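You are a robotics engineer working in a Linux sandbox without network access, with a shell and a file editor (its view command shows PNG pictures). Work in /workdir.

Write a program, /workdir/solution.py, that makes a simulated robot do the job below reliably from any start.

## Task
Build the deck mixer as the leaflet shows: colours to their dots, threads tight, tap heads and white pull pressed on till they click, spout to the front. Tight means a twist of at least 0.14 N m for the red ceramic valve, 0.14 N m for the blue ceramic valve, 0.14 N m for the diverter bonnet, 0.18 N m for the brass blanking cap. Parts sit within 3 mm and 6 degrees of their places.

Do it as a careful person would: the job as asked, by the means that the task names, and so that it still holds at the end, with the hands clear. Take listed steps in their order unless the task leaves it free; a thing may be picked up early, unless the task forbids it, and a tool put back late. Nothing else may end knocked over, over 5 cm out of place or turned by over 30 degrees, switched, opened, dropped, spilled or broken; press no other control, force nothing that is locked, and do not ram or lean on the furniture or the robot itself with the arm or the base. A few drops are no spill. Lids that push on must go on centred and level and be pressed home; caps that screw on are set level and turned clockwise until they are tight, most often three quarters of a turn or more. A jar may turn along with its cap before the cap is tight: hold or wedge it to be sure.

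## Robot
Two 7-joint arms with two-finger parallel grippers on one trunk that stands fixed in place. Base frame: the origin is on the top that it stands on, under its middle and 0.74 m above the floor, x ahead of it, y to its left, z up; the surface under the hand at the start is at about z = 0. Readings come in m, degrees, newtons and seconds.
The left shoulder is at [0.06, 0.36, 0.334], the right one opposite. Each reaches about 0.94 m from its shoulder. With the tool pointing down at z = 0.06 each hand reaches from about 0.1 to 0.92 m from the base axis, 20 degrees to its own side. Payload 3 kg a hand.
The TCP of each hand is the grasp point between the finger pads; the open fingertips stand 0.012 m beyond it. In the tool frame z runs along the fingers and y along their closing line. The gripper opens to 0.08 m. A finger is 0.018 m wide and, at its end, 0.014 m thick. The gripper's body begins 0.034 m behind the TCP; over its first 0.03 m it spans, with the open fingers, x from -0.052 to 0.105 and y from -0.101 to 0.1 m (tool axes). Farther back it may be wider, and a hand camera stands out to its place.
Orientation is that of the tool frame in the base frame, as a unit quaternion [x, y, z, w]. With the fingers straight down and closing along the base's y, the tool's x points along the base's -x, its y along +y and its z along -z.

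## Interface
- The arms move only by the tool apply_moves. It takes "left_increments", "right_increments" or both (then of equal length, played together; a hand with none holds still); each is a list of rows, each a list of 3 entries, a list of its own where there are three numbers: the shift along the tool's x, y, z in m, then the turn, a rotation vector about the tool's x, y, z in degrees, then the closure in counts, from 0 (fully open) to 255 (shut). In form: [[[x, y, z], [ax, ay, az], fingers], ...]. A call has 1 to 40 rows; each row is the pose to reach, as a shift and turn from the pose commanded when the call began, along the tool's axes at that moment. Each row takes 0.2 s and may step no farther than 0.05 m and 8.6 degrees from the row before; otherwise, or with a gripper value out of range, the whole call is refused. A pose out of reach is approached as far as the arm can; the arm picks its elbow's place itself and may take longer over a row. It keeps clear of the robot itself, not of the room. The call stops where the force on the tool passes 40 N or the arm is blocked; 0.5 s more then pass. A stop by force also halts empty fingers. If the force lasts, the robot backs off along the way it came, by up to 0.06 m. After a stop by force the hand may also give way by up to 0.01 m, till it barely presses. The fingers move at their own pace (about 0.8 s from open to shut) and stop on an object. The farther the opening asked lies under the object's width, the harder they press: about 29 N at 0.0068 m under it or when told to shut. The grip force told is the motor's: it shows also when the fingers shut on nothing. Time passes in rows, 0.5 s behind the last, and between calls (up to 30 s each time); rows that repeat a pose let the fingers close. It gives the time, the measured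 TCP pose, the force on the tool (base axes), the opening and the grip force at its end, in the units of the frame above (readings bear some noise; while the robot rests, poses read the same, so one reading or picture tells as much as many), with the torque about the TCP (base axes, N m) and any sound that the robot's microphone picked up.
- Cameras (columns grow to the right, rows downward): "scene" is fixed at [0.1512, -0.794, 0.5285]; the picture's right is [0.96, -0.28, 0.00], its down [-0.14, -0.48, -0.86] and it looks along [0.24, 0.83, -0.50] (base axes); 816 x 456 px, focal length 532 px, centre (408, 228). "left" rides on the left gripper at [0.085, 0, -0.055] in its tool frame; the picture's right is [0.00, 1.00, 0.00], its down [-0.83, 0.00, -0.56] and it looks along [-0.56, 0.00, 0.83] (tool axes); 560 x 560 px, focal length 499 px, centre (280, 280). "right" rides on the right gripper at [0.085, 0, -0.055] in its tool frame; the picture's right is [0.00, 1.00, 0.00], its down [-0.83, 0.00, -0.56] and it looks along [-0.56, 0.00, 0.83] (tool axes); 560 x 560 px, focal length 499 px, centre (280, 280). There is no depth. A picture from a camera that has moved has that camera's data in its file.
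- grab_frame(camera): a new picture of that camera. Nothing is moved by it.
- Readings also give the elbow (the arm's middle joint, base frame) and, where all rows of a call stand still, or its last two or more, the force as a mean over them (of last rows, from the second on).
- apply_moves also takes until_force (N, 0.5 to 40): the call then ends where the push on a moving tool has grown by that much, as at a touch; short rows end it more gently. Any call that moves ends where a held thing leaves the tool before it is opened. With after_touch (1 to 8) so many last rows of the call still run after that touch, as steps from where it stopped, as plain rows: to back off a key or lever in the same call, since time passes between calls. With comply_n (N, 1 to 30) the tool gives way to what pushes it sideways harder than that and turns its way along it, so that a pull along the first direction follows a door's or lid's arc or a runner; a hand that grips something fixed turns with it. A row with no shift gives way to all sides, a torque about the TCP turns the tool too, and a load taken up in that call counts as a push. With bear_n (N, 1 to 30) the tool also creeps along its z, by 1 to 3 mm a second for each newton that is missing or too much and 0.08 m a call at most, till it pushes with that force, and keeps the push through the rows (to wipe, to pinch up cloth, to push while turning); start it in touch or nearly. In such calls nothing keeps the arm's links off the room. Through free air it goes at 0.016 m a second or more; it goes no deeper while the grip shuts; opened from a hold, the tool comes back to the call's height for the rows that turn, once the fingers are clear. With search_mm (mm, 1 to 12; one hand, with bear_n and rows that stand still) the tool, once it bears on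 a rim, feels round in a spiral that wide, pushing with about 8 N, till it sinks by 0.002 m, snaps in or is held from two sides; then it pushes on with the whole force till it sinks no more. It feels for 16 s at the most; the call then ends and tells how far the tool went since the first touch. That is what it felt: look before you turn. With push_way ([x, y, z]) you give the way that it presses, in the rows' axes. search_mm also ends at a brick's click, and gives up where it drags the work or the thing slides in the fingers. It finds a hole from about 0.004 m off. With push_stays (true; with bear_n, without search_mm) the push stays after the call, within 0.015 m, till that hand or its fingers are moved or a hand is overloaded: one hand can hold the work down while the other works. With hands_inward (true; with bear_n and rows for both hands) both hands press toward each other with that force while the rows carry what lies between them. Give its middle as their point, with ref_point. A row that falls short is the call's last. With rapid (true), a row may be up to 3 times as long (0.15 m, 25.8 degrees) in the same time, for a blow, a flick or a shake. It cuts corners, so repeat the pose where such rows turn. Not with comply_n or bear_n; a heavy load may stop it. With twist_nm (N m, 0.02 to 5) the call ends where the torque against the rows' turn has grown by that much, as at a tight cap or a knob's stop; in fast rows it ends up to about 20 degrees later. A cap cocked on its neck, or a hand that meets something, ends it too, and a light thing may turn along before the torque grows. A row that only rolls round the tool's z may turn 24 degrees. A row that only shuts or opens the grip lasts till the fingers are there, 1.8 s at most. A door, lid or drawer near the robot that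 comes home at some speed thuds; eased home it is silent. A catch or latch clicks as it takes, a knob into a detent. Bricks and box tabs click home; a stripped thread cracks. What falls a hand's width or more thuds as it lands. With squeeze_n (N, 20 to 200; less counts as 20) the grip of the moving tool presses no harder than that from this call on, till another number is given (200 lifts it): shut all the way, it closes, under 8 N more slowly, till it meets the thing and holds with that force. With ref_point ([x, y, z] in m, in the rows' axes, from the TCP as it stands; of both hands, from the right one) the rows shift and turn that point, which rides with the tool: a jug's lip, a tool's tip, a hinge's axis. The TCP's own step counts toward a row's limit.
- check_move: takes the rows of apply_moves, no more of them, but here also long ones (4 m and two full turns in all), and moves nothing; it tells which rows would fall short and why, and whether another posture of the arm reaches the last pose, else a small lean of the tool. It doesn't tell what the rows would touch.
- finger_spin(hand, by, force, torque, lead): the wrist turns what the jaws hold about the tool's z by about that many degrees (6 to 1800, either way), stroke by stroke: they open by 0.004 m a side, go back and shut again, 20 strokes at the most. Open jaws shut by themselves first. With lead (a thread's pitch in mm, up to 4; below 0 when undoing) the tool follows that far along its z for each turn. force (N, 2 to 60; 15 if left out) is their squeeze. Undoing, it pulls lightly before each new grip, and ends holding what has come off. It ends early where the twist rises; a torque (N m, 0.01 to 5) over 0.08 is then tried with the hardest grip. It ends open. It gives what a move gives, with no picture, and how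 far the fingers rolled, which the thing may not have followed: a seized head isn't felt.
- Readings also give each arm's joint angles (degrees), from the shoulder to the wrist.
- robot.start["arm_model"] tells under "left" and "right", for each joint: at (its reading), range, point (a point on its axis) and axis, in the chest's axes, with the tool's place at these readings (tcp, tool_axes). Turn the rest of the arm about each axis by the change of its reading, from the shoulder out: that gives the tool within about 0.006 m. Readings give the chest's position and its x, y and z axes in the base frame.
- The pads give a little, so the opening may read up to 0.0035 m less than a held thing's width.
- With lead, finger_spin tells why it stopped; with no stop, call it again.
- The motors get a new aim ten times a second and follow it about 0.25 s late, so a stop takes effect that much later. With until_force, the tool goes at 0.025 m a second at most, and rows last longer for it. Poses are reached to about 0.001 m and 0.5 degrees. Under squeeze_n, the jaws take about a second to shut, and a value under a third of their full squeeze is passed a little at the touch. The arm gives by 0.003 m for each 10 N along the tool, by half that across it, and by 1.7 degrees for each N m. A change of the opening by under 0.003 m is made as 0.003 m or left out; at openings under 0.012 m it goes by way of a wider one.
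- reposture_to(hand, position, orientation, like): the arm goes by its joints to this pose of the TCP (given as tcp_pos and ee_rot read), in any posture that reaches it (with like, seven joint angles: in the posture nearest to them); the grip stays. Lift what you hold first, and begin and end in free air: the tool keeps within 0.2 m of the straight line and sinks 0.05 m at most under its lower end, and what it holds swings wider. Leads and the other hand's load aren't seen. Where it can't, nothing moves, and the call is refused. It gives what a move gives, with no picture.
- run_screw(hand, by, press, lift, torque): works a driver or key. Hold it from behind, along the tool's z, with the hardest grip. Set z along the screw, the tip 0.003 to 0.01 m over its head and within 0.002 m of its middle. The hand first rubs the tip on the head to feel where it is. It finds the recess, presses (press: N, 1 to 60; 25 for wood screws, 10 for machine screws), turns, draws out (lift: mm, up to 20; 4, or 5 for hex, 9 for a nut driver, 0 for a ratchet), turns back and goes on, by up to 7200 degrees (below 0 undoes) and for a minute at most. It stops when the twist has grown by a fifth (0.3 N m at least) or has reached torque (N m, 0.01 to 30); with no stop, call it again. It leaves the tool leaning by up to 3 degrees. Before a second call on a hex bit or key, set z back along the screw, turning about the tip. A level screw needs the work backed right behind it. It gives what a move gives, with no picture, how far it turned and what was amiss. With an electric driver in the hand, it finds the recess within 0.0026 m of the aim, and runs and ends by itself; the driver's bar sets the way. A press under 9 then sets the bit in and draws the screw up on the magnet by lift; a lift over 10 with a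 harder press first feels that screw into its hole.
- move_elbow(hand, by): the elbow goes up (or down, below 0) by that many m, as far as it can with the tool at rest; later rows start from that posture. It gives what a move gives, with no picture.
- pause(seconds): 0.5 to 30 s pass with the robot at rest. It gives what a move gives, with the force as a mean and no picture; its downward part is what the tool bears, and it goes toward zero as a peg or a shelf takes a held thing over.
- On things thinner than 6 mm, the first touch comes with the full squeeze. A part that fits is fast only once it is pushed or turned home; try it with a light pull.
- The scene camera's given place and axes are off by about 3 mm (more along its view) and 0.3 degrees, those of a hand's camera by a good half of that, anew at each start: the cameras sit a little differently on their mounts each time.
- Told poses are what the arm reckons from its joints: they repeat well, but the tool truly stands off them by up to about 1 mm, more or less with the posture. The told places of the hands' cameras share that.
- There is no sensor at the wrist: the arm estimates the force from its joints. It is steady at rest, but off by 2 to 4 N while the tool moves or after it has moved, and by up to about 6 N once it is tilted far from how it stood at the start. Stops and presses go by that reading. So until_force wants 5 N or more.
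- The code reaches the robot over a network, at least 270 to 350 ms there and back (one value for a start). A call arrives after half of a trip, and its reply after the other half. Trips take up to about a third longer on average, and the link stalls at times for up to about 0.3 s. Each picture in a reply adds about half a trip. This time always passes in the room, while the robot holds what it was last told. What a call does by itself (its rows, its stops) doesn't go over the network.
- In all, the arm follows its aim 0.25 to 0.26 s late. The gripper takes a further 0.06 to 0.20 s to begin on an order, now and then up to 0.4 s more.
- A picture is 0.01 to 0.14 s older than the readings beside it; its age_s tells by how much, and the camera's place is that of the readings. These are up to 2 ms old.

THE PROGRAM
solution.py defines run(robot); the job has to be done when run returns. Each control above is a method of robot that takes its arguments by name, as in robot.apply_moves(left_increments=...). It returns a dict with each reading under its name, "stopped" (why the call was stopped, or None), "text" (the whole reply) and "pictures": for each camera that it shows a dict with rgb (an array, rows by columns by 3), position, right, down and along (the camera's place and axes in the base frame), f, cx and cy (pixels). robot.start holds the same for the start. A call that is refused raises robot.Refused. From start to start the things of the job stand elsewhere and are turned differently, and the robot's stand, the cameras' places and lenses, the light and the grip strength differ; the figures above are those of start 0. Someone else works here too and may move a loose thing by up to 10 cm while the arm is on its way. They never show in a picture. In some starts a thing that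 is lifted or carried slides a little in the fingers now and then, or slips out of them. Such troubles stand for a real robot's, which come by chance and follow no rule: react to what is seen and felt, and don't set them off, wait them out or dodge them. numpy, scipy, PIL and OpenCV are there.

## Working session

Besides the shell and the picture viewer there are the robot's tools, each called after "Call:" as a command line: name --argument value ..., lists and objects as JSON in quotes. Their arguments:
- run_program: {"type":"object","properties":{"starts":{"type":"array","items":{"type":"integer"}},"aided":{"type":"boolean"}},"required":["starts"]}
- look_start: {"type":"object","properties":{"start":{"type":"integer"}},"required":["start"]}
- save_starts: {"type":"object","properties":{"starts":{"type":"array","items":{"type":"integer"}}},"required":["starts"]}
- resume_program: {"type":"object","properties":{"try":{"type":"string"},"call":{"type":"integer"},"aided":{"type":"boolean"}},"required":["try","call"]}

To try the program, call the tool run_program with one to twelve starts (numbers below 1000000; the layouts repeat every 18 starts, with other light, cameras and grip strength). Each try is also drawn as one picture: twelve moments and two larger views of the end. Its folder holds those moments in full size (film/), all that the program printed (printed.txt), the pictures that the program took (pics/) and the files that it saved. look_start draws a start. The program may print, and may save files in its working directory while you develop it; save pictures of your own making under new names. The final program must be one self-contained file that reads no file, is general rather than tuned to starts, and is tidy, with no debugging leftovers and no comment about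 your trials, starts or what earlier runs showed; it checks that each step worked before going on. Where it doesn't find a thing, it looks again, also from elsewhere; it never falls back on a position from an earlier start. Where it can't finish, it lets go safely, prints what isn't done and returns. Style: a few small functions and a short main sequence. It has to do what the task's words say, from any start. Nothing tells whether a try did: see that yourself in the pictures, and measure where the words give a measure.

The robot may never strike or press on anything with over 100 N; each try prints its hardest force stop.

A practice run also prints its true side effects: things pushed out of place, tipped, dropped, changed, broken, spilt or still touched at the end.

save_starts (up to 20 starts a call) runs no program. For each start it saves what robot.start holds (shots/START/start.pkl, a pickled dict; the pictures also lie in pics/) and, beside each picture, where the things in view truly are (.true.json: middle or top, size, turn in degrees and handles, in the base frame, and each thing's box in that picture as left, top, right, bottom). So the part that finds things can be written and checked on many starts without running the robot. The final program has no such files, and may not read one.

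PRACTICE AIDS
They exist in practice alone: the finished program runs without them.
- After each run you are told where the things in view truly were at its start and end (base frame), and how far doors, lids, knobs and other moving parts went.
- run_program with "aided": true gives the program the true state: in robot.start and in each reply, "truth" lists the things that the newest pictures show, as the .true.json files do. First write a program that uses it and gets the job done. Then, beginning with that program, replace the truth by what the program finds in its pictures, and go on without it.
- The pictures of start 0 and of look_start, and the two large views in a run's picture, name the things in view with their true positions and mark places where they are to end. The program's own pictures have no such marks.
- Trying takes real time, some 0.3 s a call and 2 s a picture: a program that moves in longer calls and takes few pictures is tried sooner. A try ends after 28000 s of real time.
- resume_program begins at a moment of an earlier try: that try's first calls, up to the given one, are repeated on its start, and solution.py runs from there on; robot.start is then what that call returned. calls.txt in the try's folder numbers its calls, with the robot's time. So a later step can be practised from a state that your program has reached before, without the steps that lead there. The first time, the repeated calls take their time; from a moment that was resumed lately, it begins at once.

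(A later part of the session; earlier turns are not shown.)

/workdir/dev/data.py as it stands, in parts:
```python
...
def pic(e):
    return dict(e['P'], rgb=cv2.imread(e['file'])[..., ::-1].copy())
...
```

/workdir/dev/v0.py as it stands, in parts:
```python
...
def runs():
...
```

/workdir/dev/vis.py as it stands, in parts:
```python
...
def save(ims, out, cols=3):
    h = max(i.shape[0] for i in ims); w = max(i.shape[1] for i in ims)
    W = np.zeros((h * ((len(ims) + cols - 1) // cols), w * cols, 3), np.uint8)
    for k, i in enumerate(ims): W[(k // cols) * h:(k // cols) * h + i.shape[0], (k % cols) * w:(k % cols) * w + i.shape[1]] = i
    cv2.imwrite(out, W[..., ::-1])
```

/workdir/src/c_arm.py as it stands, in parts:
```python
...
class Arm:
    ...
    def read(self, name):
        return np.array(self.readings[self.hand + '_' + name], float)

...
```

```bash
cd /workdir; cat src/f_plan* src/g_work*
```

```text
# ------------------------------------------------------------------ choosing grasps

HOVER = 0.06  # the hand looks from this far back along its fingers before it closes in
REGRASP = 300  # what it costs to have to put a part down and take it anew
# A pose for an arm to work in: it closes in from `back` with this opening and load, and then may roll by `sweep`.
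Option = namedtuple('Option', 'cost arm p R opening back load sweep', defaults=(HOVER, (), 0))
# The arm travels to `posture`; from there it goes straight through the poses of `way`, the last being the hover.
Plan = namedtuple('Plan', 'cost option posture way')


def near(bench, p):
    return bench.points[np.linalg.norm(bench.points - p, axis=1) < 0.35]


def way_in(bench, option, posture):
    """A roomy posture from which a straight line leads to the hover pose, and that line; or None."""
    arm, R = option.arm, option.R
    hover = option.p - R[:, 2] * option.back
    shoulder = min((a.chain.point[0] for a in (arm, arm.other)), key=lambda s: np.linalg.norm(s - hover))
    away, boxes = heading(hover - shoulder), hand_boxes(option.opening, option.load)
    for swerve, rise in ((0, 0.6), (-40, 0.6), (40, 0.6), (0, 1.5), (-75, 0.6), (75, 0.6)):
        q, direction = posture[None], turn(UP, away + swerve) @ unit(np.array([1, 0, rise]))
        for p in hover + np.arange(0, 0.25, 0.015)[:, None] * direction:
            q, good = arm.chain.solve(p, R, q)
            gap = arm.link_clearance(q, PARKED)[0]
            if not good[0] or gap < 0 or hand_clearance(p, R, boxes, near(bench, p))[0] < 0.004:
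                break
            if gap >= ROOMY:
                return q[0], [(p, R), (hover, R)]


def cheapest(bench, options):
    """A plan for the best option that keeps clear of everything, or None."""
    best, gaps = Plan(np.inf, None, None, None), {}
    for option in sorted(options, key=lambda option: option.cost):
        cost, arm, p, R, opening, back, load, sweep = option
        if cost + 10 > best.cost:
            break
        poses = [(p, R @ turn(UP, roll)) for roll in np.arange(sweep, 0, -10)]
        poses += [(p - R[:, 2] * back * k, R) for k in (0, 0.1, 0.25, 0.5, 1)]
        key = (p.tobytes(), R.tobytes(), back, sweep)
        if key not in gaps:
            gaps[key] = hand_clearance(*zip(*poses), hand_boxes(opening, load), near(bench, p)).min()
        cost += np.interp(gaps[key], [0.002, 0.006, 0.012], [150, 30, 0])
        if gaps[key] > 0.002 and cost + 10 < best.cost:
            for strain, posture in arm.postures(poses[:-4:5] + poses[-1:])[:2]:
                entry = way_in(bench, option, posture) if cost + strain < best.cost else None
                if entry:
                    best = Plan(cost + strain, option, *entry)
    return best if best.option else None


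def headroom(bench, p, R, opening):
    """How far the fingers, and the rest of the hand, are above the ground."""
    corners = hand_floor(p, R, hand_boxes(opening))[0]
    height = corners[:, 2] - MAT_TOP * (bench.mat_depth(corners) > -0.012)
    return np.array([height[len(HAND_BOXES):].min(), height[:len(HAND_BOXES)].min()])


def load_of(held):
    """The box round a held part, in the tool's frame."""
    points = held.points / MM
    return [((points.max(0) + points.min(0)) / 2, np.ptp(points, axis=0) / 2 * 0.9, 0)]


def stands_flat(bench, part):
    return part.tilt < 5 and abs(bench.mat_depth(part.foot)) > part.kind.base + 0.001


def standing_grasps(bench, part, fine):
    """Grasps as (cost, p, R, opening); those without cost hold the part ready to be fitted."""
    kind, opening = part.kind, 2 * part.kind.radius + (0.012 if fine else 0.014)
    pitches = range(-45, 40, 5) if fine else (0, -12, 12, -22, 22, -32, 32, -42)
    for yaw, pitch in lattice(range(-180, 180, 5 if fine else 15), pitches):
        if pitch == 0 and stands_flat(bench, part):
            yield 0, part.foot + UP * kind.grip, tool(yaw), opening
        else:
            p = part.foot + part.axis * (kind.grip - FINGERTIP) + UP * FINGERTIP
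            yield REGRASP + abs(pitch), p, tool(yaw, pitch), opening


def lying_grasps(part, fine):
    """Grasps across a lying part, leaning so far toward its top that it can be stood up; or others, just to move it."""
    kind = part.kind
    skews = range(-36, 37, 6) if fine else range(-24, 25, 12)
    for quarter, skew, pitch in lattice((0, 90, 180, 270), skews, range(-48, 37, 6)):
        R = tool(heading(part.axis) + quarter + skew, pitch)
        slack = 0.014 + 0.02 * np.sin(np.radians(abs(skew)))
        askew = angle(R[:, 2], -part.axis) - (40 if quarter == 0 else 48)  # what no lean of the hand makes up for
        if quarter % 180 == 0 and askew < 16 and skew == 0:
            yield REGRASP + 6 * max(askew, 0), part.foot + part.axis * kind.side_grip, R, 2 * kind.radius + slack
        elif pitch % 12 == 0 and quarter % 180 == 0:
            yield 2 * REGRASP + 3 * abs(skew) + abs(pitch), part.foot + part.axis * kind.side_grip, R, 2 * kind.radius + slack
        elif pitch % 12 == 0:
            yield 2 * REGRASP + 3 * abs(skew) + abs(pitch) + 60, part.middle, R, kind.height + slack + 0.004


def grasp_options(bench, part, fitting_costs, fine=False, limit=np.inf):
    """The arms' options for taking the part; an arm that cannot fit it will have to put it down for the other."""
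    if part.kind is SPOUT:
        grasps = [(0, part.foot + part.axes @ [-0.005, 0, SPOUT.grip], part.axes @ tool(yaw), 0.04) for yaw in (180, 0)]
    else:
        grasps = lying_grasps(part, fine) if part.tilt > 50 else standing_grasps(bench, part, fine)
    for cost, p, R, opening in (grasp for grasp in grasps if grasp[0] < limit):
        fingers, rest = headroom(bench, p, R, opening)
        rise = max(0, 0.0015 - fingers)
        if rest + rise > 0.004:
            for arm, fitting in fitting_costs.items():
                for back, extra in ((HOVER, 0), (0.036, 40)) if fitting < limit else ():
                    yield Option((cost or fitting) + extra + 3000 * rise * (part.tilt < 50), arm, p + UP * rise, R, opening, back)


# ------------------------------------------------------------------ handling parts

SQUEEZE = 30
SHY = 0.005  # planned poses stop this far over a surface; the rest of the way is felt


def reach(bench, options, taking=None):
    """Brings an arm to the hover pose of the best option that it truly reaches, and returns that option."""
    options = list(options)
    for _ in range(4):
        bench.update(without=taking)
        plan = cheapest(bench, options)
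        bench.update()
        if plan is None:
            break
        option, arm = plan.option, plan.option.arm
        arm.go(plan.posture)
        if not arm.load:
            arm.set_opening(option.opening)
        if arm.reaches(plan.way + [(option.p, option.R)]):
            arm.move(*plan.way[-1], speed=0.1, settle=2)
            arm.way_out = plan.way[::-1]
            return option
        options = [o for o in options if o.arm is not arm or np.trace(o.R.T @ option.R) < 2.85]
    raise Trouble('no arm has a clear way there')


def back_off(arm):
    arm.move(*arm.way_out.pop(0), speed=0.08, settle=2)


def take(eyes, part, costs):
    """Picks a loose part up. Returns the arm, and the part as it lies in the tool's frame."""
    bench = eyes.bench
    try:
        option = reach(bench, grasp_options(bench, part, costs), part)
    except Trouble:
        option = reach(bench, grasp_options(bench, part, costs, fine=True), part)
    arm, was = option.arm, Part(part.kind, part.foot, part.axes)
    eyes.refine(arm, part)
    swing = turn(UP, heading(part.axis) - heading(was.axis)) if min(was.tilt, 180 - was.tilt) > 50 else np.eye(3)
    p, R = part.middle + swing @ (option.p - was.middle), swing @ option.R
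    bench.update(without=part)
    gap = hand_clearance(p, R, hand_boxes(option.opening), near(bench, p))[0]
    if np.linalg.norm(p - option.p) > 0.012 or angle(part.axis, was.axis) > 15 or gap < 0.001:
        raise Trouble(f'the {part.kind.name} does not lie as expected')
    arm.way_out[0] = (p - R[:, 2] * option.back, R)
    arm.move(p - R[:, 2] * 0.034, R, speed=0.06)
    if arm.move(p, R, speed=0.025, settle=1, until_force=10)['stopped'] and np.linalg.norm(arm.p - p) > 0.003:
        raise Trouble(f'the fingers met something on their way to the {part.kind.name}')
    arm.shut(SQUEEZE)
    held = part.seen_from(arm.p, arm.R)
    arm.load = load_of(held)
    bench.loose.remove(part)
    bench.update()
    back_off(arm)
    return arm, eyes.held(arm, held)


def let_go(arm, slack=0.008):
    arm.set_opening(arm.opening + slack)
    arm.stay(3)
    arm.load = ()


def free_spots(bench):
    """Flat places on the bench, far from other things and handy for both arms; the best come first."""
    spots = lattice(np.arange(0.2, 0.5, 0.015), np.arange(-0.36, 0.361, 0.015), [0.0])
    room = np.minimum(cKDTree(bench.points[:, :2]).query(spots[:, :2])[0], np.abs(bench.mat_depth(spots)) + 0.02)
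    spots[:, 2] = bench.ground(spots)
    chosen = []
    for i in np.argsort(0.05 * np.linalg.norm(spots - [0.36, 0, 0], axis=1) - np.minimum(room, 0.075)):
        if room[i] > 0.038 and all(np.linalg.norm(spots[i] - other) > 0.06 for other in chosen):
            chosen.append(spots[i])
    return chosen[:10]


def next_grasp_cost(bench, part, costs):
    """What it would cost to take the part so that it is a step nearer to being fitted."""
    plan = cheapest(bench, grasp_options(bench, part, costs, limit=REGRASP * (1 + (part.tilt > 50))))
    return plan.cost if plan else 4 * REGRASP


def resting_options(bench, arm, held, costs, level):
    """Poses that set the held part down on a free spot, upright or level, where it can well be taken anew."""
    tilts = {pitch: abs(held.carried_by(0, tool(0, pitch)).tilt - 90 * level) for pitch in range(-60, 46, 3)}
    pitches = [pitch for pitch, tilt in tilts.items() if tilt < (25 if level else 20)]
    opening, ahead = arm.opening + 0.012, {}
    for spot in free_spots(bench):
        for yaw, pitch in lattice(range(-180, 180, 30), pitches):
            R = tool(yaw, pitch)
            part = held.carried_by(0, R)
            p = spot - (part.middle if level else part.foot) * [1, 1, 0] - UP * part.points[:, 2].min()
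            if min(headroom(bench, p, R, opening) - np.array([0.001, 0.004])) > 0:
                key = (*spot, yaw * level)
                if key not in ahead:
                    axis = unit(part.axis * [1, 1, 0]) if level else UP
                    foot = spot + level * (UP * held.kind.radius - axis * held.kind.height / 2)
                    ahead[key] = next_grasp_cost(bench, Part(held.kind, foot, frame(axis)), costs)
                yield Option(8 * tilts[pitch] + ahead[key], arm, p + UP * SHY, R, opening, HOVER, arm.load)


def put_down(eyes, arm, held, costs):
    """Sets the held part down where it can be taken anew: upright if the hand can lean that far."""
    try:
        option = reach(eyes.bench, resting_options(eyes.bench, arm, held, costs, False))
    except Trouble:
        option = reach(eyes.bench, resting_options(eyes.bench, arm, held, costs, True))
    held = eyes.held(arm, held)
    arm.move(option.p + UP * 0.003, option.R, speed=0.05)
    arm.move(option.p - UP * 0.008, option.R, speed=0.008, until_force=6)
    part = held.carried_by(arm.p, arm.R)
    let_go(arm, 0.012)
    back_off(arm)
    eyes.bench.loose.append(part)
    eyes.refine(arm, part)


def fitting_options(bench, arm, held, foot):
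    """Poses that hold the part upright with its foot at this place."""
    upright = Rotation.align_vectors([-UP], [held.axis])[0].as_matrix()
    yaws = range(-180, 180, 15)
    if held.kind is SPOUT:
        yaws = [heading(bench.body[1][:, 0]) - heading(tool(0) @ upright @ held.axes[:, 0])]
    for yaw in yaws:
        R = tool(yaw) @ upright
        yield Option(abs(yaw) / 10, arm, foot - R @ held.foot + UP * SHY, R, held.kind.width + 0.008)


def fitting_costs(bench, arms, step):
    """What it would cost each arm to fit the step's part; at REGRASP it had better leave that to the other arm."""
    held = Part(step.kind, UP * step.kind.grip, tool(0))
    plans = [cheapest(bench, fitting_options(bench, arm, held, bench.on_body(step.site, step.rim + 12 if step.rim else step.rest))) for arm in arms]
    costs = [plan.cost if plan else 1000 for plan in plans]
    return {arm: min(REGRASP, 1 + 2.5 * (cost - min(costs))) for arm, cost in zip(arms, costs)}


def insert(eyes, arm, held, step):
    """Lowers the held part onto its seat, or as near to it as the fingers can follow."""
    bench = eyes.bench
    low = max(step.rest * MM, step.rim * MM + 0.0015 + FINGERTIP - held.foot[2])
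    option = reach(bench, fitting_options(bench, arm, held, bench.on_body(step.site) + UP * low))
    held = eyes.held(arm, held, body=True)
    option = min(fitting_options(bench, arm, held, bench.on_body(step.site) + UP * low), key=lambda o: -np.trace(o.R.T @ option.R))
    p, R = option.p - UP * SHY, option.R
    arm.way_out[0] = (option.p + UP * HOVER, R)
    arm.move(*arm.way_out[0])
    arm.move(p + UP * (step.top * MM + 0.004 - low), R, speed=0.04, settle=2)
    eyes.note(arm, 'pre')
    arm.move(p - UP * 0.001, R, speed=0.008, until_force=8)
    eyes.note(arm, 'in')
    return arm.p[2] - p[2]
```

```bash
cd /workdir; cat dev/e16.py dev/truth.py dev/teyes.py; cat dev/looks.txt
```

```text
Step = namedtuple('Step', 'kind site top rim rest seat finish')
def roll(a, deg, rate, dz=0.0, **kw):
    n = int(np.ceil(abs(deg) / rate)); y0 = heading(a.R[:, 0])
    rep = a.rows([(np.array([0, 0, dz * k / n]), np.array([0, 0, deg * k / n])) for k in range(1, n + 1)], **kw)
    return rep, (y0 - heading(a.R[:, 0]) + 90) % 360 - 90
def screw(eyes, arm, step):
    bench = eyes.bench; kind = step.kind
    p = bench.on_body(step.site, step.seat) + UP * kind.grip
    o = reach(bench, [Option(abs(yaw - sweep / 2) / 10 + 170 - sweep, arm, p + UP * 0.003, tool(yaw), kind.width + 0.006, HOVER, (), sweep) for sweep in (170, 100, 50) for yaw in range(-180, 180, 8) for arm in eyes.arms]); arm = o.arm; sweep = o.sweep
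    eyes.look(arm, 'set ' + kind.name)
    z = (step.rest - step.seat) * MM
    arm.move(p + UP * 0.03, o.R); arm.move(p + UP * z, o.R, speed=0.025, until_force=10)
    def state(tag):
        T = eyes.look(arm, 'screw'); t = [t for t in T if t['name'] == kind.name]; b = [t for t in T if 'body' in t['name']]
        print('   STATE', tag, [(t['foot_top_z'], t['yaw']) for t in t], [(t['centre'], t['yaw']) for t in b])
    def release():
        t0 = arm.read('ft_torque')[2]; arm.set_opening(kind.width + 0.006); arm.stay(3); return t0 - arm.read('ft_torque')[2]
    total = 0
    for k in range(2000 // sweep):
        arm.shut(60)
        rep, d = roll(arm, sweep, 12, dz=min(z, 0.0015 * sweep / 360), twist_nm=0.3); t = release(); total += d; z = max(0, z - 0.0015 * d / 360)
        print('   STROKE %s turn %.0f total %.0f torque %.2f' % (kind.name, d, total, t), bool(rep['stopped']))
        n = int(abs(d) / 22) + 1
        arm.rows([(arm.R.T @ (p + UP * z - arm.p) * i / n, np.array([0, 0, -d * i / n])) for i in range(1, n + 1)] * 1)
        arm.move(p + UP * z, o.R)
        if abs(t) > 0.12: break
    state('end')
    hard = (eyes.mode + (kind in (RED_VALVE, CAP))) % 2
    for k in range(7 if hard else 2):
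        arm.shut(60); rep, d = roll(arm, 6 + 4 * k, 3); t = release(); state('mini %s %.1f torque %.2f' % (kind.name, d, t)); arm.move(p + UP * z, o.R)
        if 'crack' in rep['text']: break
    back_off(arm)
def press(eyes, arm, step):
    for f in (8, 14, 20, 26):
        rep = arm.stay(8, bear_n=f)
        if step.kind in (PULL, SPOUT): eyes.note(arm, 'press %d' % f)
        if 'heard' in rep['text']: break
    let_go(arm); back_off(arm)
STEPS = [Step(SEAL, HOT, 52, 52, 36, 36, None), Step(SEAL, COLD, 52, 52, 36, 36, None), Step(RED_VALVE, HOT, 52, 52, 51, 46, screw), Step(BLUE_VALVE, COLD, 52, 52, 51, 46, screw),
    Step(PISTON, DIVERTER, 54, 54, 36, 36, None), Step(CHECK, OUTLET, 54, 54, 36, 36, None), Step(BONNET, DIVERTER, 79, 0, 48, 44, screw), Step(CAP, OUTLET, 60, 0, 47.5, 43, screw),
    Step(SHROUD, HOT, 91, 0, 36, 36, None), Step(SHROUD, COLD, 91, 0, 36, 36, None), Step(RED_HEAD, HOT, 91, 0, 83, 78, press), Step(BLUE_HEAD, COLD, 91, 0, 83, 78, press), Step(PULL, DIVERTER, 79, 0, 64, 64, press),
    Step(SPOUT, MIDDLE, 61, 0, 37, 37, press)]
def fit(eyes, step):
    bench = eyes.bench
    costs = fitting_costs(bench, eyes.arms, step)
    for _ in range(5):
        part = min((p for p in bench.loose if p.kind is step.kind), key=lambda p: np.linalg.norm(p.foot - bench.on_body(step.site)))
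        print('TAKE', part.kind.name, part.foot, 'tilt %.0f' % part.tilt)
        try: arm, held = take(eyes, part, costs)
        except Trouble as t:
            print('TROUBLE', t)
            if 'lost' in str(t): eyes.resurvey()
            continue
        if angle(held.axis, -UP) < 6 and costs[arm] < REGRASP or step.kind is SPOUT: break
        put_down(eyes, arm, held, costs)
    else: raise Trouble('not taken')
    short = insert(eyes, arm, held, step); print('   short by %.4f' % short)
    if step.finish is press: press(eyes, arm, step)
    else:
        let_go(arm); back_off(arm)
        if step.finish: eyes.note(arm, 'set'); step.finish(eyes, arm, step)
    bench.fitted.append(Part(step.kind, np.r_[step.site, step.seat] * MM, np.eye(3))); bench.update()
    arm = min(eyes.arms, key=lambda a: a.p[2]); T = eyes.look(arm, 'after ' + step.kind.name); print('   AFTER', eyes.nearest(T, bench.fitted[-1].carried_by(*bench.body)), bench.on_body(step.site))
def views(eyes, tag):
    b = eyes.bench
    for arm, y in zip(eyes.arms, (60, -60)):
        vs = [(b.on_body((15, y), 40) - R @ (CAMERA_PLACE + 0.27 * CAMERA_ALONG), R) for R in (tool(0, -25), tool(0, 5))]
        ps = arm.postures(vs[::-1])
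        if ps:
            arm.go(ps[0][1])
            for v in vs: arm.move(*v, settle=2); eyes.look(arm, tag)
def run(robot):
    try: watchdog(4200)
    except Exception as e: print('no watchdog', e)
    t0 = time.time()
    eyes = TruthEyes(robot, 0); note = eyes.note; eyes.note = lambda arm, tag: note(arm, tag) if tag != 'in' else None
    eyes.mode = int(abs(robot.start['left_tcp_pos'][0]) * 10000) % 2
    try:
        eyes.survey(); views(eyes, 'body')
        for step in STEPS:
            try: fit(eyes, step)
            except Trouble as t:
                print('STEP FAILED', step.kind.name, t)
                for arm in eyes.arms:
                    if arm.load: let_go(arm, 0.03)
            print('TIME %.0f cpu %.0f' % (time.time() - t0, time.process_time()))
        views(eyes, 'final')
    finally: dump(robot)

import pickle, time
def kind_of(name): return next((k for k in KINDS if k.name == name), None)
def part_from(t, head=None):
    k = kind_of(t['name']); c = np.array(t['centre'])
    if k is SPOUT:
        A = turn(UP, t['yaw'] + 90) @ turn([0, 1, 0], -t['tilt'])
        return Part(k, c + A @ [0.046, 0, -0.0645], A)
    h = t['yaw'] - 90 if head is None else head
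    A = turn(UP, h) @ turn([0, 1, 0], t['tilt'] if t['tilt'] > 40 else 0)
    foot = c - A[:, 2] * k.height / 2
    if t['tilt'] == 0: foot[2] = t['foot_top_z'][0]
    return Part(k, foot, A)
def body_from(t):
    A = turn(UP, t['yaw'] + 90); return np.array(t['centre']) * [1, 1, 0] - A @ [0.0175, 0, 0], A
def bench_from(T):
    b = Bench(); seen = set()
    for t in T:
        key = (t['name'], tuple(t.get('centre', ())))
        if key in seen or 'yaw' not in t: continue
        seen.add(key); A = turn(UP, t['yaw'] + 90); c = np.array(t['centre']) * [1, 1, 0]
        if 'body' in t['name']: b.body = body_from(t); b.mat = b.mat or (c + A @ [0.029, 0, 0], A)
        elif 'leaflet' in t['name']: b.leaflet = (c - A @ [0.0935, 0, 0], A)
        elif kind_of(t['name']):
            b.loose.append(part_from(t))
            if 'spout' in t['name']: b.holder = b.loose[-1].foot
    b.update(); return b
def make_arms(robot, bench):
    readings = dict(robot.start)
    L, R = (Arm(robot, h, readings, bench) for h in ('left', 'right'))
    L.other, R.other = R, L
    return L, R
LOG = []
def grab(arm, tag, **more):
    rep = arm.call('grab_frame', camera=arm.hand)
    P = dict(rep['pictures'][arm.hand]); rgb = P.pop('rgb')
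    LOG.append(dict(tag=tag, P=P, hand=arm.hand, p=arm.p, R=arm.R, opening=arm.opening, q={a.hand: a.q for a in (arm, arm.other)}, truth=rep.get('truth'), **more))
    return rep
def dump(robot): pickle.dump(dict(model=robot.start.get('arm_model'), chest=robot.start['chest position'], log=LOG), open('log.pkl', 'wb'))
import signal, sys
def _alarm(*a): raise SystemExit('watchdog')
def watchdog(seconds):
    signal.signal(signal.SIGALRM, _alarm); signal.alarm(seconds)

class TruthEyes:
    def __init__(s, robot, start):
        np.set_printoptions(precision=4, suppress=True, linewidth=200)
        s.robot = robot
        if 'arm_model' not in robot.start: robot.start['arm_model'] = pickle.load(open('/workdir/shots/%d/start.pkl' % start, 'rb'))['arm_model']
        s.bench = Bench(); s.arms = make_arms(robot, s.bench); s.T = []
    def look(s, arm, tag, **more):
        rep = grab(arm, tag, **more); s.last = rep['pictures'][arm.hand]
        return [t for t in rep['truth'] if 'yaw' in t]
    def part(s, t):
        part = part_from(t)
        if t['tilt'] > 40 and 'ceramic' in t['name']:
            P = s.last; rgb = P['rgb'].astype(float); c = 0 if 'red' in t['name'] else 2
            score = rgb[..., c] - np.max(np.delete(rgb, c, 2), 2) * 1.4
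            def at(X):
                d = X - P['position']; z = d @ P['along']
                u, v = int(P['cx'] + P['f'] * (d @ P['right']) / z), int(P['cy'] + P['f'] * (d @ P['down']) / z)
                return score[max(v - 2, 0):v + 3, max(u - 2, 0):u + 3].mean()
            part = max((part_from(t, t['yaw'] + k) for k in (-90, 90)), key=lambda q: np.nan_to_num(at(q.foot + q.axis * 0.027), nan=-99))
        return part
    def resurvey(s):
        s.survey(True)
    def survey(s, again=False):
        found = {}; s.T = []
        for arm in s.arms if not again else ():
            arm.move(arm.p * [1, 1, 0] + UP * 0.36); arm.move(np.r_[min(arm.p[0], 0.46), arm.p[1:]])
        for arm, ys in zip(s.arms, ((0.42, 0.21, 0.0), (-0.08, -0.29, -0.5))):
            views = [(np.array([0.34, y, 0.42]) - tool(0, pitch) @ CAMERA_PLACE, tool(0, pitch)) for pitch, way in ((-22, 1), (-50, -1)) for y in ys[::way]]
            arm.go(arm.postures(views[::-1])[0][1])
            for view in views:
                arm.move(*view, settle=2)
                for t in s.look(arm, 'survey'):
                    s.T.append(t)
                    if kind_of(t['name']):
                        off = angle(t['centre'] - s.last['position'], s.last['along']); key = (t['name'], tuple(np.round(t['centre'], 2)) if kind_of(t['name']).count > 1 else 0)
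                        if key not in found or off < found[key][0]: found[key] = (off, s.part(t))
        b = bench_from(s.T); s.bench.body, s.bench.mat, s.bench.leaflet, s.bench.holder = b.body, b.mat, b.leaflet, b.holder
        s.bench.loose = []
        for _, p in found.values():
            if p.foot[2] < 0.03 and not any(np.linalg.norm(p.foot - o.foot) < 0.01 for o in s.bench.loose): s.bench.loose.append(p)
        s.bench.update(); print('found', len(s.bench.loose))
    def nearest(s, T, part):
        T = [t for t in T if t['name'] == part.kind.name]
        return min(T, key=lambda t: np.linalg.norm(t['centre'] - part.middle)) if T else None
    def refine(s, arm, part):
        t = s.nearest(s.look(arm, 'hover ' + part.kind.name), part)
        if t is None: raise Trouble('lost')
        new = s.part(t); print('   refine', t['centre'], t['yaw'], t['tilt'], 'moved', new.foot - part.foot); part.foot, part.axes = new.foot, new.axes; s.bench.update()
    def held(s, arm, held, body=False):
        T = s.look(arm, ('above ' if body else 'held ') + held.kind.name); world = held.carried_by(arm.p, arm.R); t = s.nearest(T, world)
        if body:
            for b in T:
                if 'body' in b['name']: s.bench.body = body_from(b)
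        if t is None or np.linalg.norm(t['centre'] - world.middle) > 0.06: print('   held?', t); return held
        print('   held', t['centre'], t['yaw'], t['tilt'], 'off', arm.R.T @ (t['centre'] - world.middle), 'tilt %.0f' % world.tilt)
        if held.kind is SPOUT: return part_from(t).seen_from(arm.p, arm.R)
        d = arm.R.T @ (t['centre'] - world.middle); new = Part(held.kind, held.foot + d, held.axes)
        new.foot[1] -= new.middle[1]
        return new
    def note(s, arm, tag, name=None):
        T = s.look(arm, tag); T = sorted(T, key=lambda t: np.linalg.norm(t['centre'] - arm.p))
        print('   note', tag, [(t['name'], t['centre'], t['foot_top_z'], t['yaw'], t['tilt']) for t in T[:1] + [b for b in T if 'body' in b['name']][:1]])
_call = Arm.call
QUIET = ('left_', 'right_', 'chest', 'clock', 'stopped', 'left joints', 'right joints')
def call(self, control, **a):
    try: rep = _call(self, control, **a)
    except Trouble as t: print('REFUSED', t, self.q, np.round(a.get('like', 0)), self.p, a.get('position')); raise
    extra = [l for l in rep['text'].split('\n') if l and not l.startswith(QUIET)]
    opts = {k: v for k, v in a.items() if k in ('until_force', 'twist_nm', 'bear_n', 'search_mm', 'squeeze_n')}
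    if control != 'grab_frame' and (opts or rep['stopped'] or extra):
        print('      %.0f' % rep['clock'], self.hand[0], control[:5], opts, self.p, 'yaw %.1f' % heading(-self.R[:, 0]), 'F', self.read('wrist_force'), 'Tz', self.read('ft_torque')[2], 'w', self.opening, 'g', self.read('gripper_force'), (rep['stopped'] or '')[:90], ' | '.join(extra)[:200])
    return rep
Arm.call = call
_cheapest = cheapest
def cheapest(bench, options):
    t0 = time.process_time(); pl = _cheapest(bench, options)
    if pl and sys._getframe(1).f_code.co_name == 'reach': o = pl.option; print('   plan c%.0f' % pl.cost, o.arm.hand, pl.posture.round(0), o.p, 'yaw %.0f lean %.0f' % (heading(-o.R[:, 0]), angle(o.R[:, 2], -UP)), 'entry %.3f' % np.linalg.norm(pl.way[0][0] - pl.way[1][0]), '%.1fs' % (time.process_time() - t0))
    return pl
LOOKS = {
    'mat': [(3, -16, -4, -5, 16, 4, 2), (3, -12, 10, 0, 18, 6, 2), (94, -1, 0, 0, 11, 3, 2)],
    'wood': [(1, 18, 35, -3, 20, 3, 2), (25, 38, 38, -1, 13, 2, 2), (27, 38, 40, 1, 12, 2, 2), (47, 39, 41, 2, 12, 2, 2)],
    'brass': [(14, -56, 23, 30, 14, 8, 12), (36, -10, 50, 36, 27, 8, 8), (43, 18, 32, 24, 25, 8, 5), (8, 41, 35, 0, 31, 7, 9)],
    'chrome': [(5, 0, 31, -7, 27, 17, 9), (25, 19, 17, -21, 25, 8, 4), (45, 39, 32, -12, 35, 5, 4), (25, 50, 17, -18, 30, 10, 8)],
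    'mirror': [(6, -43, -4, -34, 16, 8, 14), (30, -29, 1, -1, 17, 6, 4), (42, 2, 29, -8, 32, 11, 6), (22, 12, 40, 2, 15, 4, 4)],
    'red': [(61, -14, 104, -18, 19, 12, 4), (39, -1, 71, -8, 44, 23, 6)],
    'blue': [(56, -10, 0, -57, 25, 10, 8), (44, 41, 25, -33, 22, 7, 11)],
    'green': [(41, -39, -15, 27, 17, 6, 6), (59, 6, -18, 23, 13, 5, 5)],
    'black': [(20, -63, 13, 8, 25, 18, 14), (80, -59, 27, -15, 23, 5, 4)],
    'white': [(22, 7, 25, -8, 16, 6, 4), (78, 60, 29, -13, 14, 4, 4)],
    'paper': [(11, 0, 32, -11, 16, 4, 4), (89, 44, 33, -10, 15, 3, 3)],
}
```

```bash
cd /workdir; cat dev/v0.py dev/data.py dev/s1.py dev/s1.sh dev/s2.py dev/s4.py dev/s5.py; ls runs | tail -5
```

```text
import sys; sys.path.insert(0, '/workdir/dev')
for f in ('src/a_geom.py','src/b_parts.py','src/c_arm.py','src/d_view.py','src/e_find.py','dev/truth.py'): exec(open('/workdir/' + f).read())
import os
if os.path.exists('/workdir/dev/looks.txt'): exec(open('/workdir/dev/looks.txt').read())
from data import *; import vis
np.set_printoptions(precision=2, suppress=True, linewidth=200)
class A:
    def __init__(s, e, shift=np.zeros(3)): s.p, s.R, s.opening, s.camera_shift, s.mat_tone = e['p'], e['R'], e['opening'], shift, e.get('mat_tone')
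def overlay(view, pts, centre=None, half=90, scale=2, gain=1.0, col=(255, 0, 255)):
    px = view.project(pts); c = (px.max(0) + px.min(0)) / 2 if centre is None else centre
    M = np.array([[scale, 0, (half - c[0]) * scale], [0, scale, (half - c[1]) * scale]], float)
    im = cv2.warpAffine(np.clip(255 * (np.maximum(np.exp(view.tone) - 30, 0) / 255) ** gain, 0, 255).astype(np.uint8), M, (int(2 * half * scale),) * 2, flags=cv2.INTER_CUBIC)
    for u, v in px @ M[:, :2].T + M[:, 2]: cv2.circle(im, (int(u * 16), int(v * 16)), 10, col, -1, cv2.LINE_AA, 4)
    return im
import os
def runs():
    Ds = [load_run(r) for r in RUNS]
    cal = pickle.load(open('/workdir/dev/cal.pkl', 'rb')) if os.path.exists('/workdir/dev/cal.pkl') else {}
    for r, D in zip(RUNS, Ds):
        for h in ('left', 'right'):
            if (r, h) not in cal:
                x = np.array([camera_error(View(pic(e), A(e))) for e in D['log'][:12] if e['hand'] == h]); cal[r, h] = np.median(x, 0); print(r, h, cal[r, h] / MM, x.std(0) / MM)
            if (r, h, 't') not in cal: cal[r, h, 't'] = mat_tone([View(pic(e), A(e)) for e in D['log'][:12] if e['hand'] == h]); print(cal[r, h, 't'])
        for e in D['log']: e['shift'], e['mat_tone'] = cal[r, e['hand']], cal[r, e['hand'], 't']
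    pickle.dump(cal, open('/workdir/dev/cal.pkl', 'wb'))
    return Ds
def view_of(e): return View(pic(e), A(e, e['shift']))
def true_part(e, kind):
    T = [t for t in e['truth'] if t['name'] == kind.name and 'yaw' in t]
    return min(T, key=lambda t: np.linalg.norm(t['centre'] - e['p'] - e['R'][:, 2] * 0.02)) if T else None
import pickle, glob, cv2, numpy as np, json
def load_run(d):
    D = pickle.load(open(f'/workdir/runs/{d}/log.pkl', 'rb')); files = sorted(f for f in glob.glob(f'/workdir/runs/{d}/pics/*.png') if '/000_' not in f)
    files.sort(key=lambda f: int(f.split('/')[-1].split('_')[0]))
    assert len(files) == len(D['log']), (len(files), len(D['log']))
    for e, f in zip(D['log'], files): e['file'] = f; e['run'] = d
    return D
def pic(e):
    return dict(e['P'], rgb=cv2.imread(e['file'])[..., ::-1].copy())
STARTS = (108, 109, 110, 111, 112, 113, 115, 117, 119, 121, 123, 125)
RUNS = ['025_start%d' % s for s in STARTS]
exec(open('/workdir/dev/v0.py').read())
Ds = runs(); out = {}
for k in map(int, sys.argv[1:]):
    D = Ds[k]; t0 = time.process_time(); T = [t for e in D['log'][:12] for t in e['truth']]; tb = bench_from(T)
    views = [view_of(e) for e in D['log'][:12]]; b = Bench(); b.mat = find_mat(views); b.body = find_body(views, b); b.leaflet = find_leaflet(views, b)
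    print(RUNS[k], ' '.join('%s %s %.1f' % (n, ((getattr(b, n)[0] - getattr(tb, n)[0]) / MM)[:2].round(1), heading(getattr(b, n)[1][:, 0]) - heading(getattr(tb, n)[1][:, 0])) for n in ('mat', 'body', 'leaflet')), end=' ')
    parts = find_parts(views, b, [kd for kd in KINDS for _ in range(kd.count)]); line = []
    for p in sorted(parts, key=lambda p: KINDS.index(p.kind)):
        t = min((t for t in T if t['name'] == p.kind.name and 'yaw' in t), key=lambda t: np.linalg.norm(t['centre'] - p.middle)); d = (p.middle - (part_from(t).middle if p.kind is SPOUT else t['centre'])) / MM
        bad = np.abs(d).max() > 3.5 or abs(p.tilt - t['tilt']) > 8
        line.append('%s:%d' % (p.kind.name.split()[-1][:3], p.score) + (' !!%s tilt %.0f/%.0f' % (d.round(0), p.tilt, t['tilt']) if bad else ''))
    print('seeds', len(small_things(views, b)), '\n   ', len(parts), ' '.join(line), 't %.0f' % (time.process_time() - t0))
cd /workdir; export OMP_NUM_THREADS=1 OPENBLAS_NUM_THREADS=1; (timeout 550 python3 dev/$1 0 1 2 3 4 5 > /tmp/f1.txt 2>&1 & timeout 550 python3 dev/$1 6 7 8 9 10 11 > /tmp/f2.txt 2>&1; wait); cat /tmp/f1.txt /tmp/f2.txt
exec(open('/workdir/dev/v0.py').read())
Ds = runs(); E = []; rng = np.random.default_rng(0)
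for k in map(int, sys.argv[1:]):
    D = Ds[k]; sv = [view_of(e) for e in D['log'][:12]]; b = Bench(); b.mat = find_mat(sv); b.body = find_body(sv, b); b.leaflet = find_leaflet(sv, b); line = []
    parts = find_parts(sv, b, [kd for kd in KINDS for _ in range(kd.count)]); del sv; T = [t for e in D['log'][:12] for t in e['truth'] if 'yaw' in t]
    for p in parts:
        t = min((t for t in T if t['name'] == p.kind.name), key=lambda t: np.linalg.norm(t['centre'] - p.middle)); d = (p.middle - (part_from(t).middle if p.kind is SPOUT else t['centre'])) / MM
        if np.abs(d).max() > 3.5 or abs(p.tilt - t['tilt']) > 8: line.append('SURVEY %s %d %s tilt %.0f/%.0f' % (p.kind.name, p.score, d.round(0), p.tilt, t['tilt']))
    for i, e in enumerate(D['log']):
        if not e['tag'].startswith('hover') or 'spout' in e['tag'] or D['log'][i - 1]['tag'].startswith('held'): continue
        kind = kind_of(e['tag'][6:]); t = true_part(e, kind)
        if t is None: continue
        v = view_of(e); c = np.array(t['centre']); ex = min((p for p in parts if p.kind is kind), key=lambda p: np.linalg.norm(p.middle - c))
        if np.linalg.norm(ex.middle - c) > 0.02:
            if t['tilt'] > 0: continue
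            ex = part_from(t); ex.foot[:2] += rng.normal(size=2) * 0.002
        p = seen_closely([v], b, ex)
        if p is None: line.append('!!%d %s none' % (i, kind.name)); continue
        d = (p.middle - c) / MM; E.append((KINDS.index(kind), p.met, *d, p.tilt - t['tilt']))
        if np.abs(d).max() > 2.2 or abs(p.tilt - t['tilt']) > 4 or p.met < 0.4: line.append('!!%d %s %.2f %s tilt %.0f/%.0f' % (i, kind.name.split()[-1], p.met, d.round(1), p.tilt, t['tilt']))
    print(RUNS[k], len(parts), *line, sep=' | ')
E = np.array(E)
for i in range(11): x = E[E[:, 0] == i]; print(KINDS[i].name.split()[-1], 'met %.2f..%.2f' % (x[:, 1].min(), np.median(x[:, 1])), end='; ')
print()
exec(open('/workdir/dev/v0.py').read())
Ds = runs(); np.set_printoptions(precision=1); E = {}; rng = np.random.default_rng(0); SP = eval(sys.argv[1])
for D in Ds:
    for i, e in enumerate(D['log'][:-2]):
        h, a = D['log'][i + 1:i + 3]
        if not e['tag'].startswith('hover') or 'spout' in e['tag'] or not h['tag'].startswith('held') or not a['tag'].startswith('above'): continue
        kind = kind_of(e['tag'][6:]); t = true_part(e, kind)
        if t is None or t['tilt'] > 0 or e['R'][2, 2] > -0.99 or abs(h['p'][2] - t['centre'][2] + kind.height / 2 - kind.grip - 0.06) > 0.003: continue
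        p = part_from(t); p.foot[2] = 0.006 * (p.foot[2] > 0.003); p = p.carried_by(*fit_edges([view_of(e)], [p], np.eye(3), (2.5, 2.5, 0, 0, 0, 0))[:2])
        pred = p.seen_from(h['p'] + h['R'][:, 2] * 0.06, h['R']); pred.foot[1] = 0
        for g in (h, a):
            v = view_of(g); tt = true_part(g, kind); slide = ((tt['centre'] - g['p']) @ g['R'])[2] - pred.middle[2]
            res = []
            for dz in (0, -0.004):
                w = pred.carried_by(UP * dz, np.eye(3)).carried_by(v.p, v.R); *m, met = fit_edges([v], [w], v.R, SP); res.append((w.carried_by(*m).seen_from(v.p, v.R), met))
            f, met = res[0]; d = (f.foot - pred.foot) / MM
            E.setdefault(kind.name.split()[-1] + kind.name[0] * (kind is CHECK), []).append((d[0], d[1], d[2] - slide / MM, np.degrees(f.axis[0]), np.degrees(f.axis[1]), met, np.linalg.norm(res[1][0].foot - f.foot) / MM))
for k, x in E.items(): x = np.array(x); print('%-7s' % k, len(x), 'median', np.median(x[:, :5], 0), 'sd', x[:, :5].std(0), 'met %.2f..%.2f' % (x[:, 5].min(), np.median(x[:, 5])), 'unstable', (x[:, 6] > 1).sum(), 'worst x %.1f' % np.abs(x[:, 0]).max())
exec(open('/workdir/dev/v0.py').read())
Ds = runs(); np.set_printoptions(precision=1); S = {}
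for D in Ds[:11]:
    for i, e in enumerate(D['log'][:-2]):
        h = D['log'][i + 1]
        if not e['tag'].startswith('hover') or 'spout' in e['tag'] or not h['tag'].startswith('held'): continue
        kind = kind_of(e['tag'][6:]); t = true_part(e, kind)
        if t is None or t['tilt'] > 0 or e['R'][2, 2] > -0.99 or abs(h['p'][2] - t['centre'][2] + kind.height / 2 - kind.grip - 0.06) > 0.0012: continue
        if kind in (RED_VALVE, RED_HEAD) or len(S.get(kind, ())) >= 10: continue
        p = part_from(t); p.foot[2] = 0.006 * (p.foot[2] > 0.003); ve, v = view_of(e), view_of(h); p = p.carried_by(*fit_edges([ve], [p], np.eye(3), (2.5, 2.5, 0, 0, 0, 0))[:2])
        pred = p.seen_from(h['p'] + h['R'][:, 2] * 0.06, h['R']); pred.foot[1] = 0; w = pred.carried_by(v.p, v.R); f = w.carried_by(*fit_edges([v], [w], v.R, (2, 1, 2, 0, 0, 0))[:2])
        S.setdefault(kind, []).append((ve, p, v, w, (f.foot - w.foot) @ v.R))
def resp(v, P, T):
    px = v.project(P); al = unit(v.project(P + 1e-4 * T) - px); n = al[..., ::-1] * [1, -1]
    g = np.linalg.norm(v.at(v.tone, px + 0.75 * n) - v.at(v.tone, px - 0.75 * n), axis=2); return g / (g + 0.1)
ims = []
for kind, rows in S.items():
    med = np.median([r[4] for r in rows], 0) * [1, 0, 1]; out = []
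    sights = [(v, w.carried_by(v.R @ (d - med), np.eye(3))) for _, _, v, w, d in rows] + [(r[0], r[1]) for r in rows]
    g = lattice(np.arange(-1.6, 1.61, 0.1), np.arange(-2.4, 2.41, 0.2))
    for r, z in kind.corners[1:]:
        if r == 0: continue
        tot = np.zeros(len(g)); n = 0
        for v, part in sights:
            u = ring(1, 0, 60) @ part.axes.T; ok = v.sees(part.foot + part.axis * z + u * r, [part])
            if ok.sum() < 3: continue
            P = part.foot + part.axis * (z + g[:, 1] * MM)[:, None, None] + u[ok] * (r + g[:, 0] * MM)[:, None, None]; tot += resp(v, P, np.cross(part.axis, u[ok])).sum(1); n += ok.sum()
        if n > 100: k = (tot / n - 0.004 * (g ** 2).sum(1)).argmax(); out.append('(%.1f,%.1f)>(%.1f,%.1f) %.2f' % (r / MM, z / MM, r / MM + g[k, 0], z / MM + g[k, 1], tot[k] / n))
    print(kind.name, len(rows), *out)
    v, part = sights[2]; ims.append(overlay(v, sight(v, *part.edges(v.eye), [part])[1][::2], half=max(75, kind.radius * 6500), scale=190 / max(75, kind.radius * 6500), gain=0.6))
vis.save(ims, '/tmp/a.png', 5)
025_start117
025_start119
025_start121
025_start123
025_start125
```

```bash
cd /workdir; cat dev/vis.py; cat > dev/s6.py <<'EOF'
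exec(open('/workdir/dev/v0.py').read())
Ds = runs(); ims = []
D = Ds[1]
print([(i, e['tag']) for i, e in enumerate(D['log']) if e['tag'].startswith(('above', 'body', 'set', 'final'))])
for i, e in enumerate(D['log']):
    if e['tag'] == 'body' or e['tag'] in ('above black seat seal',):
        ims.append(cv2.resize(pic(e)['rgb'], None, fx=1.15, fy=1.15, interpolation=cv2.INTER_CUBIC))
vis.save(ims[:6], '/tmp/a.png', 3)
EOF
timeout 200 python3 dev/s6.py
```

```text
import numpy as np, cv2, pickle, json
def proj(P, X):
    d = np.asarray(X, float) - P['position']
    z = d @ P['along']
    return np.stack([P['cx'] + P['f'] * (d @ P['right']) / z, P['cy'] + P['f'] * (d @ P['down']) / z], -1)
def load(png):
    P = {k: np.array(v) if isinstance(v, list) else v for k, v in json.load(open(png[:-4] + '.json')).items()}
    P['rgb'] = cv2.imread(png)[..., ::-1].copy(); return P
def rect(P, O, U, V, ur, vr, res=0.0005, grid=0.01):
    """picture rectified on the plane O + u U + v V (v upward)"""
    u = np.arange(ur[0], ur[1], res); v = np.arange(vr[1], vr[0], -res)
    X = O + u[None, :, None] * np.array(U) + v[:, None, None] * np.array(V)
    m = proj(P, X).astype(np.float32) - 0.5
    im = cv2.remap(P['rgb'], m[..., 0], m[..., 1], cv2.INTER_CUBIC)
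    ov = im.copy()
    if grid:
        for g in np.arange(np.ceil(ur[0] / grid), ur[1] / grid):
            x = int(round((g * grid - ur[0]) / res)); cv2.line(ov, (x, 0), (x, len(v)), (255, 0, 255) if g % 5 == 0 else (255, 255, 0), 1)
        for g in np.arange(np.ceil(vr[0] / grid), vr[1] / grid):
            y = int(round((vr[1] - g * grid) / res)); cv2.line(ov, (0, y), (len(u), y), (255, 0, 255) if g % 5 == 0 else (255, 255, 0), 1)
        im = cv2.addWeighted(im, 0.7, ov, 0.3, 0)
        for g in np.arange(np.ceil(ur[0] / grid / 5), ur[1] / grid / 5):
            cv2.putText(im, '%g' % (g * 5 * grid * 1000), (int((g * 5 * grid - ur[0]) / res), 12), 0, 0.4, (255, 255, 0))
        for g in np.arange(np.ceil(vr[0] / grid / 5), vr[1] / grid / 5):
            cv2.putText(im, '%g' % (g * 5 * grid * 1000), (0, int((vr[1] - g * 5 * grid) / res)), 0, 0.4, (255, 255, 0))
    return im
def save(ims, out, cols=3):
    h = max(i.shape[0] for i in ims); w = max(i.shape[1] for i in ims)
    W = np.zeros((h * ((len(ims) + cols - 1) // cols), w * cols, 3), np.uint8)
    for k, i in enumerate(ims): W[(k // cols) * h:(k // cols) * h + i.shape[0], (k % cols) * w:(k % cols) * w + i.shape[1]] = i
    cv2.imwrite(out, W[..., ::-1])
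[(12, 'body'), (13, 'body'), (16, 'above black seat seal'), (21, 'above black seat seal'), (26, 'above red ceramic valve'), (28, 'set'), (29, 'set red ceramic valve'), (44, 'above blue ceramic valve'), (46, 'set'), (47, 'set blue ceramic valve'), (59, 'above diverter piston'), (64, 'above green check valve'), (69, 'above diverter bonnet'), (71, 'set'), (72, 'set diverter bonnet'), (84, 'above brass blanking cap'), (86, 'set'), (87, 'set brass blanking cap'), (94, 'above chrome shroud'), (99, 'above red tap head'), (104, 'above blue tap head'), (109, 'above white diverter pull'), (116, 'above swivel spout'), (123, 'final'), (124, 'final')]
```

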